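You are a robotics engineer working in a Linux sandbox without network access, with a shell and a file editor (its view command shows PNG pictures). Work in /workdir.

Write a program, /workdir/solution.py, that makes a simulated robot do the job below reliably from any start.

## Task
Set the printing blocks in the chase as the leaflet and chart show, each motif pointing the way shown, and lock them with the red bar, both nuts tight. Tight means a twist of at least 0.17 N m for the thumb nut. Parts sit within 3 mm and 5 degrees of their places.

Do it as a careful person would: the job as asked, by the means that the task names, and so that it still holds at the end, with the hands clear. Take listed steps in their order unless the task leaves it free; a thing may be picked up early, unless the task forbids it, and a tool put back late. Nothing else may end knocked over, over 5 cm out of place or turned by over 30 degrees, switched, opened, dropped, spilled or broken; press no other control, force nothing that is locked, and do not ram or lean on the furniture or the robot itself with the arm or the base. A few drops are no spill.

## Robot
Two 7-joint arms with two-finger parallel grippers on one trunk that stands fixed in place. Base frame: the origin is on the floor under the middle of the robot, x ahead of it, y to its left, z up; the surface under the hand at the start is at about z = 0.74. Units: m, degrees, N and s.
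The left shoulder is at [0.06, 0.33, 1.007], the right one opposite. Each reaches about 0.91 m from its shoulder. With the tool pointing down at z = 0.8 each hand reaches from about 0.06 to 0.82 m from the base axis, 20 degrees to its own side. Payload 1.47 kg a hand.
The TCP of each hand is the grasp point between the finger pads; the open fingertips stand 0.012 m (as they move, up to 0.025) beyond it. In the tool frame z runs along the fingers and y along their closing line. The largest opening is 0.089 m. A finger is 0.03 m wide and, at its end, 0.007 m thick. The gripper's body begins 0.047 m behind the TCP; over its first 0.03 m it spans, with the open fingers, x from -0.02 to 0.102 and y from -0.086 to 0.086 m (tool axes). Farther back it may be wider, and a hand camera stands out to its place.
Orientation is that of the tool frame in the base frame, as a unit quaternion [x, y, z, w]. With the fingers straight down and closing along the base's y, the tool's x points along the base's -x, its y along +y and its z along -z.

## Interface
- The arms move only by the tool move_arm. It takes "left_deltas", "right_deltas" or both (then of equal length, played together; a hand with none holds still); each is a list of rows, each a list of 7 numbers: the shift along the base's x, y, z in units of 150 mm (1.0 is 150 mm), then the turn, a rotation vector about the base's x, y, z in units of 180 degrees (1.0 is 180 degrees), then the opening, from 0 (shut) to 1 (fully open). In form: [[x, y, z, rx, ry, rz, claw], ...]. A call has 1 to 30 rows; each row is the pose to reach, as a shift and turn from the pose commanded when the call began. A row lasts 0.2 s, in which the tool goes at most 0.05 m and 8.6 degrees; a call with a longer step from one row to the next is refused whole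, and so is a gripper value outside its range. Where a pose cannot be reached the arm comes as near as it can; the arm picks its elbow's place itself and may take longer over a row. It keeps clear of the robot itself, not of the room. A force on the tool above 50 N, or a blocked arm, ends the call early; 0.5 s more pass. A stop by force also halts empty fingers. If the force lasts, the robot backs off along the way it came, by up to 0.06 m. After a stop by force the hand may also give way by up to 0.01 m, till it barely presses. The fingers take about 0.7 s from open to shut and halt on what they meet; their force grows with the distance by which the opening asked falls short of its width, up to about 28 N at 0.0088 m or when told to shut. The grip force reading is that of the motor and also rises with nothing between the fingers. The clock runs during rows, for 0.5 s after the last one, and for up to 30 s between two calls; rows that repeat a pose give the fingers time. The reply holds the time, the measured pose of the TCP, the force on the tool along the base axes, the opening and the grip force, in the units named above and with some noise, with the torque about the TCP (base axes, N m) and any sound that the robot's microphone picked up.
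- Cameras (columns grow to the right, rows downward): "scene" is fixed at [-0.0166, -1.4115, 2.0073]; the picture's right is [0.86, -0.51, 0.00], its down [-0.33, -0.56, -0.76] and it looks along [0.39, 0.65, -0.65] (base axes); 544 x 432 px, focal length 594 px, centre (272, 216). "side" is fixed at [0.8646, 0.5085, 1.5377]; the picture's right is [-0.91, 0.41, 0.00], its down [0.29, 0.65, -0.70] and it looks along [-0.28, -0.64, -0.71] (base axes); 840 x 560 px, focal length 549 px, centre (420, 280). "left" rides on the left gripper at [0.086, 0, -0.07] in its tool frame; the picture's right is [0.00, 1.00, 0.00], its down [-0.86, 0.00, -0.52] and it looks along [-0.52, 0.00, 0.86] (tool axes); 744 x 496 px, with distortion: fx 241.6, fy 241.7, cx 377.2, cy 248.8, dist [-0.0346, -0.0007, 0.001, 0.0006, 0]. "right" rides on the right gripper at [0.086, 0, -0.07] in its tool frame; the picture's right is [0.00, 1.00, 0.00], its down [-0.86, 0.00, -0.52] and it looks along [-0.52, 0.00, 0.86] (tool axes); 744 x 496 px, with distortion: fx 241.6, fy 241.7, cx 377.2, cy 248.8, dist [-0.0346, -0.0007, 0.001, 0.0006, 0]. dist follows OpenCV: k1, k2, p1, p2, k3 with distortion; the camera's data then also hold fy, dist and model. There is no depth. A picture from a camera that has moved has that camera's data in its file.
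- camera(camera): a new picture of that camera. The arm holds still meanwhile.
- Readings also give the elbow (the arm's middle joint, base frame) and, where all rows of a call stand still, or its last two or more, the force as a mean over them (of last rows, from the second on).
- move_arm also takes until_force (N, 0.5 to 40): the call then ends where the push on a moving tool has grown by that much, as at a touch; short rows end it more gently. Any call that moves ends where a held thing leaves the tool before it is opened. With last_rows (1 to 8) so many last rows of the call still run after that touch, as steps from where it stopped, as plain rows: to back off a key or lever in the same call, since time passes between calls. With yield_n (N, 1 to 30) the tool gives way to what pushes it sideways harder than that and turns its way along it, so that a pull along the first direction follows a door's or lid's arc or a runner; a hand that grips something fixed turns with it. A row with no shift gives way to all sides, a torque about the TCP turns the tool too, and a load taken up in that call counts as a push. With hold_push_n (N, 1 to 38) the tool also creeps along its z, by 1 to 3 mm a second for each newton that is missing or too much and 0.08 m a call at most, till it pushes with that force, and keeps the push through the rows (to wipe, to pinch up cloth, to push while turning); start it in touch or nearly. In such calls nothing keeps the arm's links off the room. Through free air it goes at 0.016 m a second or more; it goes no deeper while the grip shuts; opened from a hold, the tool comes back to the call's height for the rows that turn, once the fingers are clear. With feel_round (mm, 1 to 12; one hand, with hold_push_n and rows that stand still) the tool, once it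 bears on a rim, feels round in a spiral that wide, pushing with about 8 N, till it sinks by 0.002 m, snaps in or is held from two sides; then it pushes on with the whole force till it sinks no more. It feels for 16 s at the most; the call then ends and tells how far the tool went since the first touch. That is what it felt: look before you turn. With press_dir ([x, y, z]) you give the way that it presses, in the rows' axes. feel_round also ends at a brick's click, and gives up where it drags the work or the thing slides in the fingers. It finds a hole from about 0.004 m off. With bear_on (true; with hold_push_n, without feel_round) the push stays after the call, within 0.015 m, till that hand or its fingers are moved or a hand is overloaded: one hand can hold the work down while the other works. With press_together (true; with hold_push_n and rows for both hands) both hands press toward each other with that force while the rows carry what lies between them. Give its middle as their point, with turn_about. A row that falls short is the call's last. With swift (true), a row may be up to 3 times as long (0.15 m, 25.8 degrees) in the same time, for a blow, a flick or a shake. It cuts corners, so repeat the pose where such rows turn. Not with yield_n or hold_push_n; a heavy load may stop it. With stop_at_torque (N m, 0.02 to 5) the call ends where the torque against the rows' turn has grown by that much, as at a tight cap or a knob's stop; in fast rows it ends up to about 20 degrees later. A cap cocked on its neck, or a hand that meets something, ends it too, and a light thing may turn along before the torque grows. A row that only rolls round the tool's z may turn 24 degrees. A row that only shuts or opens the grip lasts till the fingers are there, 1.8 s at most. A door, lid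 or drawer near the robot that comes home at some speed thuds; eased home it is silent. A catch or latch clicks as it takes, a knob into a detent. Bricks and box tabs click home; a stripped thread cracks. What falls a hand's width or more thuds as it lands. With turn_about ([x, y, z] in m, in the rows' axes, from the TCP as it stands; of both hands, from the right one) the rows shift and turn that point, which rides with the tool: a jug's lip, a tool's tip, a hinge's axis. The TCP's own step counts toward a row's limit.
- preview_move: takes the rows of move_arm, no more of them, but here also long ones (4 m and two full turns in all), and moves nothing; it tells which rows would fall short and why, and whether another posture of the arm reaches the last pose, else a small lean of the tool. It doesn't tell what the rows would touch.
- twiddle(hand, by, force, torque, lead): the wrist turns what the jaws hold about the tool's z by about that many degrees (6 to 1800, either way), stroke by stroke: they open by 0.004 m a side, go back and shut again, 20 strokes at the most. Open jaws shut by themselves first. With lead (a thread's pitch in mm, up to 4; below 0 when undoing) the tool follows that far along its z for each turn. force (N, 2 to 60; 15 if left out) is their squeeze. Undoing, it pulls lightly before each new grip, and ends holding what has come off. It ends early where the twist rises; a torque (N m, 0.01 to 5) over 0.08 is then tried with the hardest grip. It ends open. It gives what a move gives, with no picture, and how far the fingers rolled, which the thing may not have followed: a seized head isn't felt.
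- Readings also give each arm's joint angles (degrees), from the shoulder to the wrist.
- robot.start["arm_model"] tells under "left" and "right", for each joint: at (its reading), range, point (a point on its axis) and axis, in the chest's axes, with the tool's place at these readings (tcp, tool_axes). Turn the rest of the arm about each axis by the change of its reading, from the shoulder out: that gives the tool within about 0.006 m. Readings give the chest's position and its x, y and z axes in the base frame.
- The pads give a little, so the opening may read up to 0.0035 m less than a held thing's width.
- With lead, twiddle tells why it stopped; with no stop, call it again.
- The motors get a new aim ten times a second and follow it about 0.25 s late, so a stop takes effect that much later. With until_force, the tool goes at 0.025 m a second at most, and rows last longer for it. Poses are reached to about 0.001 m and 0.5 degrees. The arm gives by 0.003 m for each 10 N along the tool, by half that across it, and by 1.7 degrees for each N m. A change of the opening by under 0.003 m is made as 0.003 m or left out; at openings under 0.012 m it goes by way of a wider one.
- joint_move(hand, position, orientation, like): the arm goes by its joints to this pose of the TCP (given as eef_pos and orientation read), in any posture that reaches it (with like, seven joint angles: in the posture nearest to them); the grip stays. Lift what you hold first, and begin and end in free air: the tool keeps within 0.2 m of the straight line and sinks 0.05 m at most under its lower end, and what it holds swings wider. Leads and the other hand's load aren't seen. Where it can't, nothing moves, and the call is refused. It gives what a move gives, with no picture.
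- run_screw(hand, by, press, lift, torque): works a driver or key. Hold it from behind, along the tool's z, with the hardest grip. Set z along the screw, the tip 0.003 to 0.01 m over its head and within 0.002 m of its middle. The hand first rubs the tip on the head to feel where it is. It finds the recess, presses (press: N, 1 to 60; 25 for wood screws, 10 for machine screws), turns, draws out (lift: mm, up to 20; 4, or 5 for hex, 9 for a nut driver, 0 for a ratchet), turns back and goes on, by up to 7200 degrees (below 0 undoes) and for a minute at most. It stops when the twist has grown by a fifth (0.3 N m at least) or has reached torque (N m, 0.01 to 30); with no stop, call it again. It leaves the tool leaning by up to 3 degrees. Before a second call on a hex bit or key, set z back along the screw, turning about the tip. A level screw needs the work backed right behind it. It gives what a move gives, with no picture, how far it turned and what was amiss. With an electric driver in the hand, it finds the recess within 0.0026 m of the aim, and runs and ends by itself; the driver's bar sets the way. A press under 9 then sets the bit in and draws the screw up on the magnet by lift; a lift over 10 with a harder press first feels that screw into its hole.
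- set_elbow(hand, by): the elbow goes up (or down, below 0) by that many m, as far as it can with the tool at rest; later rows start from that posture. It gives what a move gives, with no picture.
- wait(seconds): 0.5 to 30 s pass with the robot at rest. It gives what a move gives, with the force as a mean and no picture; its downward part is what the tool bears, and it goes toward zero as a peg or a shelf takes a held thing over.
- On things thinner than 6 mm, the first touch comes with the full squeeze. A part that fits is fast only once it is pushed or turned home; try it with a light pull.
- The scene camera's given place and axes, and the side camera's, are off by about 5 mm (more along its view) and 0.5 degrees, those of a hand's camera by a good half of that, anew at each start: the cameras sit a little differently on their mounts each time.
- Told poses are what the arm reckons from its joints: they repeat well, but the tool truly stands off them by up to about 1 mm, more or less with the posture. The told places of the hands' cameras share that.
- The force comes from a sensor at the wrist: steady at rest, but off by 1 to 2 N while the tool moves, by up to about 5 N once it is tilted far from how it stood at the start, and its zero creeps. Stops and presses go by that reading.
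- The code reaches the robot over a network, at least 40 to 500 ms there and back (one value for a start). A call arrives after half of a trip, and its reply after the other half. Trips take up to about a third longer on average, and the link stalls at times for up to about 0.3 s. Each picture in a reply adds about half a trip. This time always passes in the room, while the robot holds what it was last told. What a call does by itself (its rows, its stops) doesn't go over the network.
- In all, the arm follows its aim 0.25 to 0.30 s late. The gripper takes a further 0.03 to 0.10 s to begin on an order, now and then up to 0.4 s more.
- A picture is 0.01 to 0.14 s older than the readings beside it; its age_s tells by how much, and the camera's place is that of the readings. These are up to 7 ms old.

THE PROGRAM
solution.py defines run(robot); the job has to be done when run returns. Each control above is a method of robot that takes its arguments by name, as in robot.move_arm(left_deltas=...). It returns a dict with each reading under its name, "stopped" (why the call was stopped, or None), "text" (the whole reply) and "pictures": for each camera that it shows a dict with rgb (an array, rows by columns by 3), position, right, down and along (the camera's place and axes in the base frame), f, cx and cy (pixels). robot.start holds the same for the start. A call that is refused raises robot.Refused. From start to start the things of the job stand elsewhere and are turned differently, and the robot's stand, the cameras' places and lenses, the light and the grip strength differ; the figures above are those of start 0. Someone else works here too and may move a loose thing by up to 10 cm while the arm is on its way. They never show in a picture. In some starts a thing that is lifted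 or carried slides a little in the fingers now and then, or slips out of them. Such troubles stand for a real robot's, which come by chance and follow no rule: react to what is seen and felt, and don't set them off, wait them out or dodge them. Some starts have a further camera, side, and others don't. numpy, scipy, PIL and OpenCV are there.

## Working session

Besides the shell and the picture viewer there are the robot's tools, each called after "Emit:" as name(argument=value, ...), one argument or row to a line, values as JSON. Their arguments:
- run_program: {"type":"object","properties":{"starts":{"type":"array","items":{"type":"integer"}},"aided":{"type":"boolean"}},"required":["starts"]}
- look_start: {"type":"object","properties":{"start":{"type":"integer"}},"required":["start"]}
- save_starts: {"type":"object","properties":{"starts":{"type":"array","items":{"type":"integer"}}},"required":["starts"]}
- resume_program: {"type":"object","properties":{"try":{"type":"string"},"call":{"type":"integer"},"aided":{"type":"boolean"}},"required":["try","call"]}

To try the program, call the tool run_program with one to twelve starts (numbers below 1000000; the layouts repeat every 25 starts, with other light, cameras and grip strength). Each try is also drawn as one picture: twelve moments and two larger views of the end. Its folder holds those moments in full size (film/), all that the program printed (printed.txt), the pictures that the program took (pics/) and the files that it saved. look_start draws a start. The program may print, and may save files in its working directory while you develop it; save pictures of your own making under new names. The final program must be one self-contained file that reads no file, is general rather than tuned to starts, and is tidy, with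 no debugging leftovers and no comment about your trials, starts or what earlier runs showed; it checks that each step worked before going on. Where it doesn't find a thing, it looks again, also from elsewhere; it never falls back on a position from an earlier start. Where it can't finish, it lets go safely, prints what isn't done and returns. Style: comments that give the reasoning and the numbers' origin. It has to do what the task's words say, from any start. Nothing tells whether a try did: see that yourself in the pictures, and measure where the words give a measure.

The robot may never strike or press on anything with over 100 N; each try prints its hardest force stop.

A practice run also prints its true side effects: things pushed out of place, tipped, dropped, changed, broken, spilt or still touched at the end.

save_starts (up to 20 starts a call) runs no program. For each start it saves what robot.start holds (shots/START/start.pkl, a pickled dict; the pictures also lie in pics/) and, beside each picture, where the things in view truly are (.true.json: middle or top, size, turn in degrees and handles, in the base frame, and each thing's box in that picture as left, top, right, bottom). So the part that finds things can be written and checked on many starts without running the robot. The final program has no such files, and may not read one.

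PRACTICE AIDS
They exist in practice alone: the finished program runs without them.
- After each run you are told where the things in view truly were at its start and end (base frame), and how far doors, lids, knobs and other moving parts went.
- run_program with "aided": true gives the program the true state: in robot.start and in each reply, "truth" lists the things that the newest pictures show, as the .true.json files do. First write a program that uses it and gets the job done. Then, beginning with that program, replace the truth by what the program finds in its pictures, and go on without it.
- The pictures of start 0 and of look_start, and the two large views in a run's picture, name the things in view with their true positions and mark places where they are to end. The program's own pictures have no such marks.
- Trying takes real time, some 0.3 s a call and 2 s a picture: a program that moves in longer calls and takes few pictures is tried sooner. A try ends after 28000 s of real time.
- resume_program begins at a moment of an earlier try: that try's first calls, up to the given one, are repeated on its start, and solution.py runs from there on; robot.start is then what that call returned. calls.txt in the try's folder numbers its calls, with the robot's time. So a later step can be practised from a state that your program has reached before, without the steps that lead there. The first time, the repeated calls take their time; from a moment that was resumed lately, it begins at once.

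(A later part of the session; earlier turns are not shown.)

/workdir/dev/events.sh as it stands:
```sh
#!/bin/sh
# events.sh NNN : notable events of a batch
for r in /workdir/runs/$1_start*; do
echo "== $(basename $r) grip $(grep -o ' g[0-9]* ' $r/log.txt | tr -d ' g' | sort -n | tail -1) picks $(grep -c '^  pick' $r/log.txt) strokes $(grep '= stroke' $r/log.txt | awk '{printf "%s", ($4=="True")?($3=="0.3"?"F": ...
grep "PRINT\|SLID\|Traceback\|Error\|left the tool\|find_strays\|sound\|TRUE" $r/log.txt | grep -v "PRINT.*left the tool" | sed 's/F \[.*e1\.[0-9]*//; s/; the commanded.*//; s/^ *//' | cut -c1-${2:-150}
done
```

Emit:
run_program(
  starts=[37,38,39,41,42,43,44,45],
)

```text
start 37: the program ran to its end; ended at 869 s after 485 calls; force stops 0; side effects: none; picture: runs/022_start37/film.png
truly, at the start (base frame, m): flower block middle [0.752, 0.169, 0.752], turned -100.0 degrees; leaf block middle [0.619, 0.329, 0.752], turned 4.0 degrees; tulip block middle [0.435, -0.462, 0.752], turned -14.0 degrees; half spacer middle [0.446, 0.188, 0.748], turned 122.0 degrees; tulip block middle [0.768, 0.249, 0.752], turned 17.0 degrees; flower block middle [0.461, -0.381, 0.752], turned -167.0 degrees; leaf block middle [0.673, 0.132, 0.752], turned -85.0 degrees; flower block middle [0.643, -0.372, 0.752], turned -21.0 degrees; leaf block middle [0.568, -0.488, 0.752], turned -123.0 degrees; tulip block middle [0.526, 0.169, 0.752], turned -108.0 degrees; half spacer middle [0.418, -0.244, 0.748], turned 43.0 degrees; tulip block middle [0.568, -0.294, 0.752], turned -56.0 degrees; flower block middle [0.341, -0.236, 0.752], turned -96.0 degrees; leaf block middle [0.365, -0.036, 0.752], turned 104.0 degrees; locking bar middle [0.781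, -0.144, 0.751], turned -91.0 degrees; thumb nut middle [0.59, 0.133, 0.746], turned -118.0 degrees
truly, at the end (base frame, m): flower block middle [0.68, -0.007, 0.76], turned -90.0 degrees; leaf block middle [0.64, -0.007, 0.76], turned -90.0 degrees; tulip block middle [0.66, -0.192, 0.76], turned 90.0 degrees; half spacer middle [0.69, -0.068, 0.756], turned 90.0 degrees; tulip block middle [0.66, -0.069, 0.76], turned 90.0 degrees; flower block middle [0.62, -0.193, 0.76], turned 180.0 degrees; leaf block middle [0.58, -0.192, 0.76], turned 90.0 degrees; flower block middle [0.68, -0.13, 0.76], turned 0.0 degrees; leaf block middle [0.64, -0.13, 0.76], turned -90.0 degrees; tulip block middle [0.6, -0.007, 0.76], turned -90.0 degrees; half spacer middle [0.69, -0.192, 0.756], turned 90.0 degrees; tulip block middle [0.6, -0.13, 0.76], turned -90.0 degrees; flower block middle [0.62, -0.069, 0.76], turned 0.0 degrees; leaf block middle [0.58, -0.069, 0.76], turned 90.0 degrees; locking bar middle [0.542, -0.1, 0.759], turned -90.0 degrees; thumb nut middle [0.522, -0.015, 0.764], turned -112.0 degrees
Done.

start 38: the program ran to its end; ended at 1049 s after 478 calls; force stops 0; side effects: none; picture: runs/022_start38/film.png
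truly, at the start (base frame, m): flower block middle [0.704, 0.228, 0.752], turned 95.0 degrees; leaf block middle [0.696, 0.394, 0.752], turned 157.0 degrees; tulip block middle [0.351, -0.103, 0.752], turned -80.0 degrees; half spacer middle [0.818, 0.12, 0.748], turned -5.0 degrees; tulip block middle [0.537, 0.243, 0.752], turned -116.0 degrees; flower block middle [0.518, -0.496, 0.752], turned -144.0 degrees; leaf block middle [0.498, 0.316, 0.752], turned 27.0 degrees; flower block middle [0.725, -0.271, 0.752], turned 154.0 degrees; leaf block middle [0.459, 0.037, 0.752], turned 95.0 degrees; tulip block middle [0.476, 0.149, 0.752], turned -130.0 degrees; half spacer middle [0.715, -0.175, 0.748], turned -4.0 degrees; tulip block middle [0.638, -0.293, 0.752], turned 59.0 degrees; flower block middle [0.396, -0.244, 0.752], turned -174.0 degrees; leaf block middle [0.801, 0.248, 0.752], turned 66.0 degrees; locking bar middle [0.804, -0.027, 0.751], turned -88.0 degrees; thumb nut middle [0.632, 0.325, 0.746], turned -57.0 degrees
truly, at the end (base frame, m): flower block middle [0.68, 0.093, 0.76], turned 90.0 degrees; leaf block middle [0.64, 0.093, 0.76], turned -90.0 degrees; tulip block middle [0.6, -0.03, 0.76], turned -90.0 degrees; half spacer middle [0.69, -0.093, 0.756], turned -90.0 degrees; tulip block middle [0.6, 0.093, 0.76], turned -90.0 degrees; flower block middle [0.62, -0.093, 0.76], turned -90.0 degrees; leaf block middle [0.58, 0.031, 0.76], turned 90.0 degrees; flower block middle [0.68, -0.03, 0.76], turned -180.0 degrees; leaf block middle [0.64, -0.03, 0.76], turned -90.0 degrees; tulip block middle [0.66, 0.032, 0.76], turned 90.0 degrees; half spacer middle [0.69, 0.032, 0.756], turned 90.0 degrees; tulip block middle [0.66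, -0.092, 0.76], turned 90.0 degrees; flower block middle [0.62, 0.032, 0.76], turned 180.0 degrees; leaf block middle [0.579, -0.093, 0.76], turned 90.0 degrees; locking bar middle [0.542, 0.001, 0.759], turned -90.0 degrees; thumb nut middle [0.522, 0.085, 0.764], turned -60.0 degrees
Done.

start 39: the program ran to its end; ended at 997 s after 488 calls; force stops 0; side effects: none; picture: runs/022_start39/film.png
truly, at the start (base frame, m): flower block middle [0.533, 0.291, 0.752], turned 55.0 degrees; leaf block middle [0.49, 0.392, 0.752], turned -55.0 degrees; tulip block middle [0.767, -0.471, 0.752], turned 134.0 degrees; half spacer middle [0.803, 0.302, 0.748], turned -93.0 degrees; tulip block middle [0.663, 0.324, 0.752], turned 59.0 degrees; flower block middle [0.531, -0.274, 0.752], turned -63.0 degrees; leaf block middle [0.39, 0.109, 0.752], turned -152.0 degrees; flower block middle [0.773, -0.259, 0.752], turned 50.0 degrees; leaf block middle [0.691, -0.178, 0.752], turned -1.0 degrees; tulip block middle [0.462, 0.216, 0.752], turned -171.0 degrees; half spacer middle [0.654, -0.277, 0.748], turned 22.0 degrees; tulip block middle [0.434, -0.022, 0.752], turned 102.0 degrees; flower block middle [0.678, -0.361, 0.752], turned 102.0 degrees; leaf block middle [0.654, 0.226, 0.752], turned -5.0 degrees; locking bar middle [0.792, 0.012, 0.751], turned -86.0 degrees; thumb nut middle [0.577, 0.197, 0.746], turned 146.0 degrees
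truly, at the end (base frame, m): flower block middle [0.68, 0.093, 0.76], turned 90.0 degrees; leaf block middle [0.64, 0.093, 0.76], turned -90.0 degrees; tulip block middle [0.66, -0.092, 0.76], turned 90.0 degrees; half spacer middle [0.69, -0.093, 0.756], turned 90.0 degrees; tulip block middle [0.66, 0.031, 0.76], turned 90.0 degrees; flower block middle [0.62, 0.032, 0.76], turned -90.0 degrees; leaf block middle [0.58, 0.032, 0.76], turned 90.0 degrees; flower block middle [0.62, -0.092, 0.76], turned 0.0 degrees; leaf block middle [0.58, -0.092, 0.76], turned 90.0 degrees; tulip block middle [0.6, 0.093, 0.76], turned -90.0 degrees; half spacer middle [0.69, 0.031, 0.756], turned 90.0 degrees; tulip block middle [0.6, -0.031, 0.76], turned -90.0 degrees; flower block middle [0.68, -0.031, 0.76], turned 90.0 degrees; leaf block middle [0.64, -0.031, 0.76], turned -90.0 degrees; locking bar middle [0.542, 0.0, 0.759], turned -90.0 degrees; thumb nut middle [0.522, 0.085, 0.764], turned 158.0 degrees
Done.

start 41: the program ran to its end; ended at 1082 s after 580 calls; force stops 0; side effects: none; picture: runs/022_start41/film.png
truly, at the start (base frame, m): flower block middle [0.491, -0.033, 0.752], turned 104.0 degrees; leaf block middle [0.79, 0.142, 0.752], turned 75.0 degrees; tulip block middle [0.749, -0.547, 0.752], turned 132.0 degrees; half spacer middle [0.81, 0.055, 0.748], turned 111.0 degrees; tulip block middle [0.353, 0.132, 0.752], turned -100.0 degrees; flower block middle [0.445, -0.397, 0.752], turned -150.0 degrees; leaf block middle [0.73, 0.252, 0.752], turned 78.0 degrees; flower block middle [0.617, -0.574, 0.752], turned 91.0 degrees; leaf block middle [0.418, -0.579, 0.752], turned -162.0 degrees; tulip block middle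 [0.547, 0.127, 0.752], turned -125.0 degrees; half spacer middle [0.688, -0.557, 0.748], turned 98.0 degrees; tulip block middle [0.527, -0.421, 0.752], turned 50.0 degrees; flower block middle [0.619, -0.49, 0.752], turned -22.0 degrees; leaf block middle [0.383, -0.13, 0.752], turned -56.0 degrees; locking bar middle [0.786, -0.181, 0.751], turned -83.0 degrees; thumb nut middle [0.643, 0.023, 0.746], turned 160.0 degrees
truly, at the end (base frame, m): flower block middle [0.68, -0.106, 0.76], turned 90.0 degrees; leaf block middle [0.58, -0.293, 0.76], turned 90.0 degrees; tulip block middle [0.66, -0.292, 0.76], turned 90.0 degrees; half spacer middle [0.69, -0.293, 0.756], turned 90.0 degrees; tulip block middle [0.6, -0.106, 0.76], turned -90.0 degrees; flower block middle [0.62, -0.168, 0.76], turned -180.0 degrees; leaf block middle [0.58, -0.169, 0.76], turned 90.0 degrees; flower block middle [0.62, -0.293, 0.76], turned 90.0 degrees; leaf block middle [0.64, -0.23, 0.76], turned -90.0 degrees; tulip block middle [0.66, -0.168, 0.76], turned 90.0 degrees; half spacer middle [0.69, -0.168, 0.756], turned -90.0 degrees; tulip block middle [0.6, -0.23, 0.76], turned -90.0 degrees; flower block middle [0.68, -0.23, 0.76], turned 0.0 degrees; leaf block middle [0.64, -0.107, 0.76], turned -90.0 degrees; locking bar middle [0.543, -0.2, 0.759], turned -90.0 degrees; thumb nut middle [0.522, -0.115, 0.764], turned 175.0 degrees
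the leaf of column 1: the leaf isn't where it was
the left nut: the arm fell short
Done.

start 42: the program ran to its end; ended at 1090 s after 540 calls; force stops 0; side effects: none; picture: runs/022_start42/film.png
truly, at the start (base frame, m): flower block middle [0.601, 0.37, 0.752], turned -102.0 degrees; leaf block middle [0.669, 0.445, 0.752], turned -8.0 degrees; tulip block middle [0.793, -0.22, 0.752], turned -67.0 degrees; half spacer middle [0.526, 0.221, 0.748], turned -61.0 degrees; tulip block middle [0.599, 0.295, 0.752], turned 130.0 degrees; flower block middle [0.465, 0.057, 0.752], turned -145.0 degrees; leaf block middle [0.775, 0.157, 0.752], turned 6.0 degrees; flower block middle [0.706, -0.476, 0.752], turned 87.0 degrees; leaf block middle [0.673, -0.213, 0.752], turned -171.0 degrees; tulip block middle [0.449, -0.117, 0.752], turned -29.0 degrees; half spacer middle [0.539, -0.235, 0.748], turned -51.0 degrees; tulip block middle [0.511, -0.305, 0.752], turned -180.0 degrees; flower block middle [0.626, -0.357, 0.752], turned -148.0 degrees; leaf block middle [0.424, 0.173, 0.752], turned -20.0 degrees; locking bar middle [0.768, -0.01, 0.751], turned -82.0 degrees; thumb nut middle [0.774, 0.38, 0.746], turned -103.0 degrees
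truly, at the end (base frame, m): flower block middle [0.68, 0.093, 0.76], turned -90.0 degrees; leaf block middle [0.64, 0.093, 0.76], turned -90.0 degrees; tulip block middle [0.66, -0.093, 0.76], turned 91.0 degrees; half spacer middle [0.69, 0.031, 0.756], turned -90.0 degrees; tulip block middle [0.66, 0.031, 0.76], turned 90.0 degrees; flower block middle [0.62, 0.031, 0.76], turned -180.0 degrees; leaf block middle [0.58, -0.093, 0.76], turned 91.0 degrees; flower block middle [0.62, -0.093, 0.76], turned 91.0 degrees; leaf block middle [0.64, -0.031, 0.76], turned -90.0 degrees; tulip block middle [0.6, 0.093, 0.76], turned -90.0 degrees; half spacer middle [0.69, -0.093, 0.756], turned 91.0 degrees; tulip block middle [0.6, -0.031, 0.76], turned -90.0 degrees; flower block middle [0.68, -0.031, 0.76], turned -180.0 degrees; leaf block middle [0.58, 0.031, 0.76], turned 90.0 degrees; locking bar middle [0.543, 0.0, 0.759], turned -90.0 degrees; thumb nut middle [0.522, -0.085, 0.764], turned -179.0 degrees
Done.

start 43: the program ran to its end; ended at 1099 s after 541 calls; force stops 0; side effects: none; picture: runs/022_start43/film.png
truly, at the start (base frame, m): flower block middle [0.544, 0.129, 0.752], turned -58.0 degrees; leaf block middle [0.614, 0.358, 0.752], turned 142.0 degrees; tulip block middle [0.462, -0.139, 0.752], turned -66.0 degrees; half spacer middle [0.418, 0.29, 0.748], turned 37.0 degrees; tulip block middle [0.807, -0.037, 0.752], turned 35.0 degrees; flower block middle [0.729, -0.453, 0.752], turned 38.0 degrees; leaf block middle [0.603, 0.211, 0.752], turned -8.0 degrees; flower block middle [0.427, -0.461, 0.752], turned -125.0 degrees; leaf block middle [0.503, -0.495, 0.752], turned 114.0 degrees; tulip block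 middle [0.744, 0.169, 0.752], turned -78.0 degrees; half spacer middle [0.523, -0.257, 0.748], turned -149.0 degrees; tulip block middle [0.638, -0.357, 0.752], turned 32.0 degrees; flower block middle [0.556, -0.423, 0.752], turned 176.0 degrees; leaf block middle [0.814, 0.11, 0.752], turned 65.0 degrees; locking bar middle [0.788, -0.252, 0.751], turned 95.0 degrees; thumb nut middle [0.67, 0.135, 0.746], turned 73.0 degrees
truly, at the end (base frame, m): flower block middle [0.68, -0.007, 0.76], turned -90.0 degrees; leaf block middle [0.58, -0.069, 0.76], turned 90.0 degrees; tulip block middle [0.6, -0.13, 0.76], turned -90.0 degrees; half spacer middle [0.69, -0.068, 0.756], turned 90.0 degrees; tulip block middle [0.66, -0.192, 0.76], turned 90.0 degrees; flower block middle [0.68, -0.13, 0.76], turned 90.0 degrees; leaf block middle [0.64, -0.007, 0.76], turned -90.0 degrees; flower block middle [0.62, -0.193, 0.76], turned -90.0 degrees; leaf block middle [0.64, -0.13, 0.76], turned -90.0 degrees; tulip block middle [0.6, -0.007, 0.76], turned -90.0 degrees; half spacer middle [0.69, -0.193, 0.756], turned -90.0 degrees; tulip block middle [0.66, -0.068, 0.76], turned 90.0 degrees; flower block middle [0.62, -0.068, 0.76], turned -180.0 degrees; leaf block middle [0.579, -0.193, 0.76], turned 90.0 degrees; locking bar middle [0.542, -0.1, 0.759], turned -90.0 degrees; thumb nut middle [0.522, -0.015, 0.764], turned 75.0 degrees
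the right nut: the arm fell short
Done.

start 44: the program ran to its end; ended at 1061 s after 539 calls; force stops 0; side effects: none; picture: runs/022_start44/film.png
truly, at the start (base frame, m): flower block middle [0.367, -0.069, 0.752], turned -128.0 degrees; leaf block middle [0.65, 0.148, 0.752], turned -99.0 degrees; tulip block middle [0.729, -0.671, 0.752], turned -175.0 degrees; half spacer middle [0.456, 0.14, 0.748], turned -112.0 degrees; tulip block middle [0.568, -0.013, 0.752], turned 89.0 degrees; flower block middle [0.8, -0.43, 0.752], turned -67.0 degrees; leaf block middle [0.447, -0.072, 0.752], turned -134.0 degrees; flower block middle [0.337, -0.356, 0.752], turned 14.0 degrees; leaf block middle [0.694, -0.398, 0.752], turned -145.0 degrees; tulip block middle [0.511, 0.111, 0.752], turned -173.0 degrees; half spacer middle [0.44, -0.317, 0.748], turned -170.0 degrees; tulip block middle [0.473, -0.615, 0.752], turned 148.0 degrees; flower block middle [0.605, -0.475, 0.752], turned -158.0 degrees; leaf block middle [0.777, 0.202, 0.752], turned -118.0 degrees; locking bar middle [0.787, -0.034, 0.751], turned -78.0 degrees; thumb nut middle [0.66, 0.023, 0.746], turned -173.0 degrees
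truly, at the end (base frame, m): flower block middle [0.68, -0.106, 0.76], turned -180.0 degrees; leaf block middle [0.64, -0.23, 0.76], turned -90.0 degrees; tulip block middle [0.66, -0.293, 0.76], turned 90.0 degrees; half spacer middle [0.69, -0.168, 0.756], turned -90.0 degrees; tulip block middle [0.66, -0.168, 0.76], turned 90.0 degrees; flower block middle [0.62, -0.293, 0.76], turned -90.0 degrees; leaf block middle [0.64, -0.106, 0.76], turned -90.0 degrees; flower block middle [0.68, -0.23, 0.76], turned 0.0 degrees; leaf block middle [0.58, -0.169, 0.76], turned 90.0 degrees; tulip block middle [0.6, -0.107, 0.76], turned -90.0 degrees; half spacer middle [0.69, -0.292, 0.756], turned -90.0 degrees; tulip block middle [0.6, -0.23, 0.76], turned -90.0 degrees; flower block middle [0.62, -0.168, 0.76], turned -180.0 degrees; leaf block middle [0.58, -0.293, 0.76], turned 90.0 degrees; locking bar middle [0.542, -0.199, 0.759], turned -90.0 degrees; thumb nut middle [0.522, -0.115, 0.764], turned -163.0 degrees
the leaf of column 4: stopped in row 5 (left hand): the held thing left the tool; the commanded pose is now the measured one
Done.

start 45: the program ran to its end; ended at 1619 s after 765 calls; force stops 0; side effects: none; picture: runs/022_start45/film.png
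truly, at the start (base frame, m): flower block middle [0.761, 0.01, 0.752], turned 179.0 degrees; leaf block middle [0.371, 0.22, 0.752], turned -133.0 degrees; tulip block middle [0.629, -0.45, 0.752], turned 69.0 degrees; half spacer middle [0.466, 0.367, 0.748], turned -2.0 degrees; tulip block middle [0.623, 0.133, 0.752], turned 179.0 degrees; flower block middle [0.423, -0.223, 0.752], turned 103.0 degrees; leaf block middle [0.608, 0.307, 0.752], turned 86.0 degrees; flower block middle [0.565, -0.505, 0.752], turned -177.0 degrees; leaf block middle [0.805, -0.336, 0.752], turned -67.0 degrees; tulip block middle [0.473, -0.15, 0.752], turned -139.0 degrees; half spacer middle [0.496, -0.452, 0.748], turned 77.0 degrees; tulip block middle [0.397, -0.365, 0.752], turned 177.0 degrees; flower block middle [0.693, -0.315, 0.752], turned 19.0 degrees; leaf block middle [0.757, 0.186, 0.752], turned -168.0 degrees; locking bar middle [0.788, -0.148, 0.751], turned -93.0 degrees; thumb nut middle [0.363, 0.01, 0.746], turned 39.0 degrees
truly, at the end (base frame, m): flower block middle [0.62, -0.193, 0.76], turned 90.0 degrees; leaf block middle [0.64, -0.007, 0.76], turned -90.0 degrees; tulip block middle [0.66, -0.068, 0.76], turned 90.0 degrees; half spacer middle [0.69, -0.069, 0.756], turned -90.0 degrees; tulip block middle [0.6, -0.131, 0.76], turned -90.0 degrees; flower block middle [0.62, -0.069, 0.76], turned -180.0 degrees; leaf block middle [0.58, -0.069, 0.76], turned 90.0 degrees; flower block middle [0.68, -0.13, 0.76], turned -180.0 degrees; leaf block middle [0.58, -0.193, 0.76], turned 90.0 degrees; tulip block middle [0.66, -0.193, 0.76], turned 90.0 degrees; half spacer middle [0.69, -0.193, 0.756], turned -90.0 degrees; tulip block middle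 [0.6, -0.006, 0.76], turned -90.0 degrees; flower block middle [0.68, -0.006, 0.76], turned 0.0 degrees; leaf block middle [0.64, -0.131, 0.76], turned -90.0 degrees; locking bar middle [0.542, -0.1, 0.759], turned -90.0 degrees; thumb nut middle [0.522, -0.015, 0.764], turned 47.0 degrees
the flower of column 1: the flower isn't where it was
the tulip of column 1: stopped in row 5 (left hand): the held thing left the tool; the commanded pose is now the measured one
Done.
```

```bash
cd /workdir; ls; dev/events.sh 022 200 | head -150
```

```text
backup
build.sh
dev
pics
runs
shots
solution.py
src
start0
survey.py
== 022_start37 grip 23 picks 17 strokes .............TfffT.............TfffT
PRINT Done. 
== 022_start38 grip 29 picks 17 strokes .............TfFFT.............TfFfT
PRINT Done. 
== 022_start39 grip 26 picks 18 strokes .............TfffT.............TfffT
PRINT Done. 
== 022_start41 grip 29 picks 19 strokes .............TfffT.............TfffT
PRINT the leaf of column 1: the leaf isn't where it was
PRINT the left nut: the arm fell short
= find_strays [] nu(523,-115,764 t1)0.90 nu(645,-422,739 t0)0.88 2.8s
PRINT Done. 
== 022_start42 grip 28 picks 18 strokes .............TFFFT.............TFFFT
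held spacer [9] 0.96 a0.3 z-7.5 c0.1 SLID
held flower [33] 0.94 a0.9 z-6.2 c0.0 SLID
held tulip [52] 0.90 a0.8 z-3.4 c-0.3 SLID
held tulip [54] 0.88 a0.6 z-6.1 c-0.0 SLID
held flower [57] 0.87 a0.5 z-4.3 c0.3 SLID
PRINT Done. 
== 022_start43 grip 24 picks 18 strokes .............TfffT.............TfffT
PRINT the right nut: the arm fell short
= find_strays [] nu(523,-185,764 t0)0.90 2.3s
PRINT Done. 
== 022_start44 grip 29 picks 19 strokes .............TfffT.............TfffT
.256 533s move l [730.8 198.8 829.6] h61.8 o0.0 g23   stopped in row 5 (left hand): the held thing left the tool
PRINT Done. 
== 022_start45 grip 29 picks 19 strokes .............TfffT.............TfffT
= find_strays ['nut', 'nut on its rim'] tu(397,-365,741 t0)0.51 nu(612,-349,739 t0)0.55 fl(761,8,740 t0)0.57 tu(623,132,740 t0)0.59 sp(465,366,738 t0)0.61 le(805,-337,740 t0)0.64 fl(423,-224,741 t0)0.
PRINT the flower of column 1: the flower isn't where it was
= find_strays ['nut', 'nut on its rim'] tu(397,-365,741 t0)0.48 fl(761,8,740 t0)0.55 tu(623,131,740 t0)0.55 nu(612,-349,739 t0)0.58 le(804,-337,740 t0)0.62 fl(693,-316,741 t0)0.63 fl(365,-279,740 t0)0
= find_strays ['nut', 'nut on its rim'] tu(397,-365,741 t0)0.48 fl(761,8,740 t0)0.55 tu(623,131,740 t0)0.55 nu(612,-349,739 t0)0.58 le(804,-337,740 t0)0.62 fl(693,-316,741 t0)0.63 fl(365,-279,740 t0)0
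.276 597s move l [618.5 122.4 829.8] h-82.8 o0.0 g22   stopped in row 5 (left hand): the held thing left the tool
= find_strays ['nut', 'nut on its rim'] tu(397,-365,741 t0)0.49 nu(612,-349,740 t0)0.53 tu(623,132,740 t0)0.54 fl(761,9,740 t0)0.62 le(607,307,739 t0)0.67 fl(365,-279,740 t0)0.67 le(805,-336,740 t0)0.
= find_strays ['nut', 'nut on its rim'] tu(397,-365,741 t0)0.49 nu(612,-349,740 t0)0.53 tu(623,132,740 t0)0.54 fl(761,9,740 t0)0.62 le(607,307,739 t0)0.67 fl(365,-279,740 t0)0.67 le(805,-336,740 t0)0.
held tulip [108] 0.98 a0.7 z-4.8 c0.1 SLID
held flower [111] 0.98 a1.0 z-5.6 c-0.5 SLID
held flower [117] 0.84 a3.6 z-4.5 c0.3 SLID
PRINT Done. 
```

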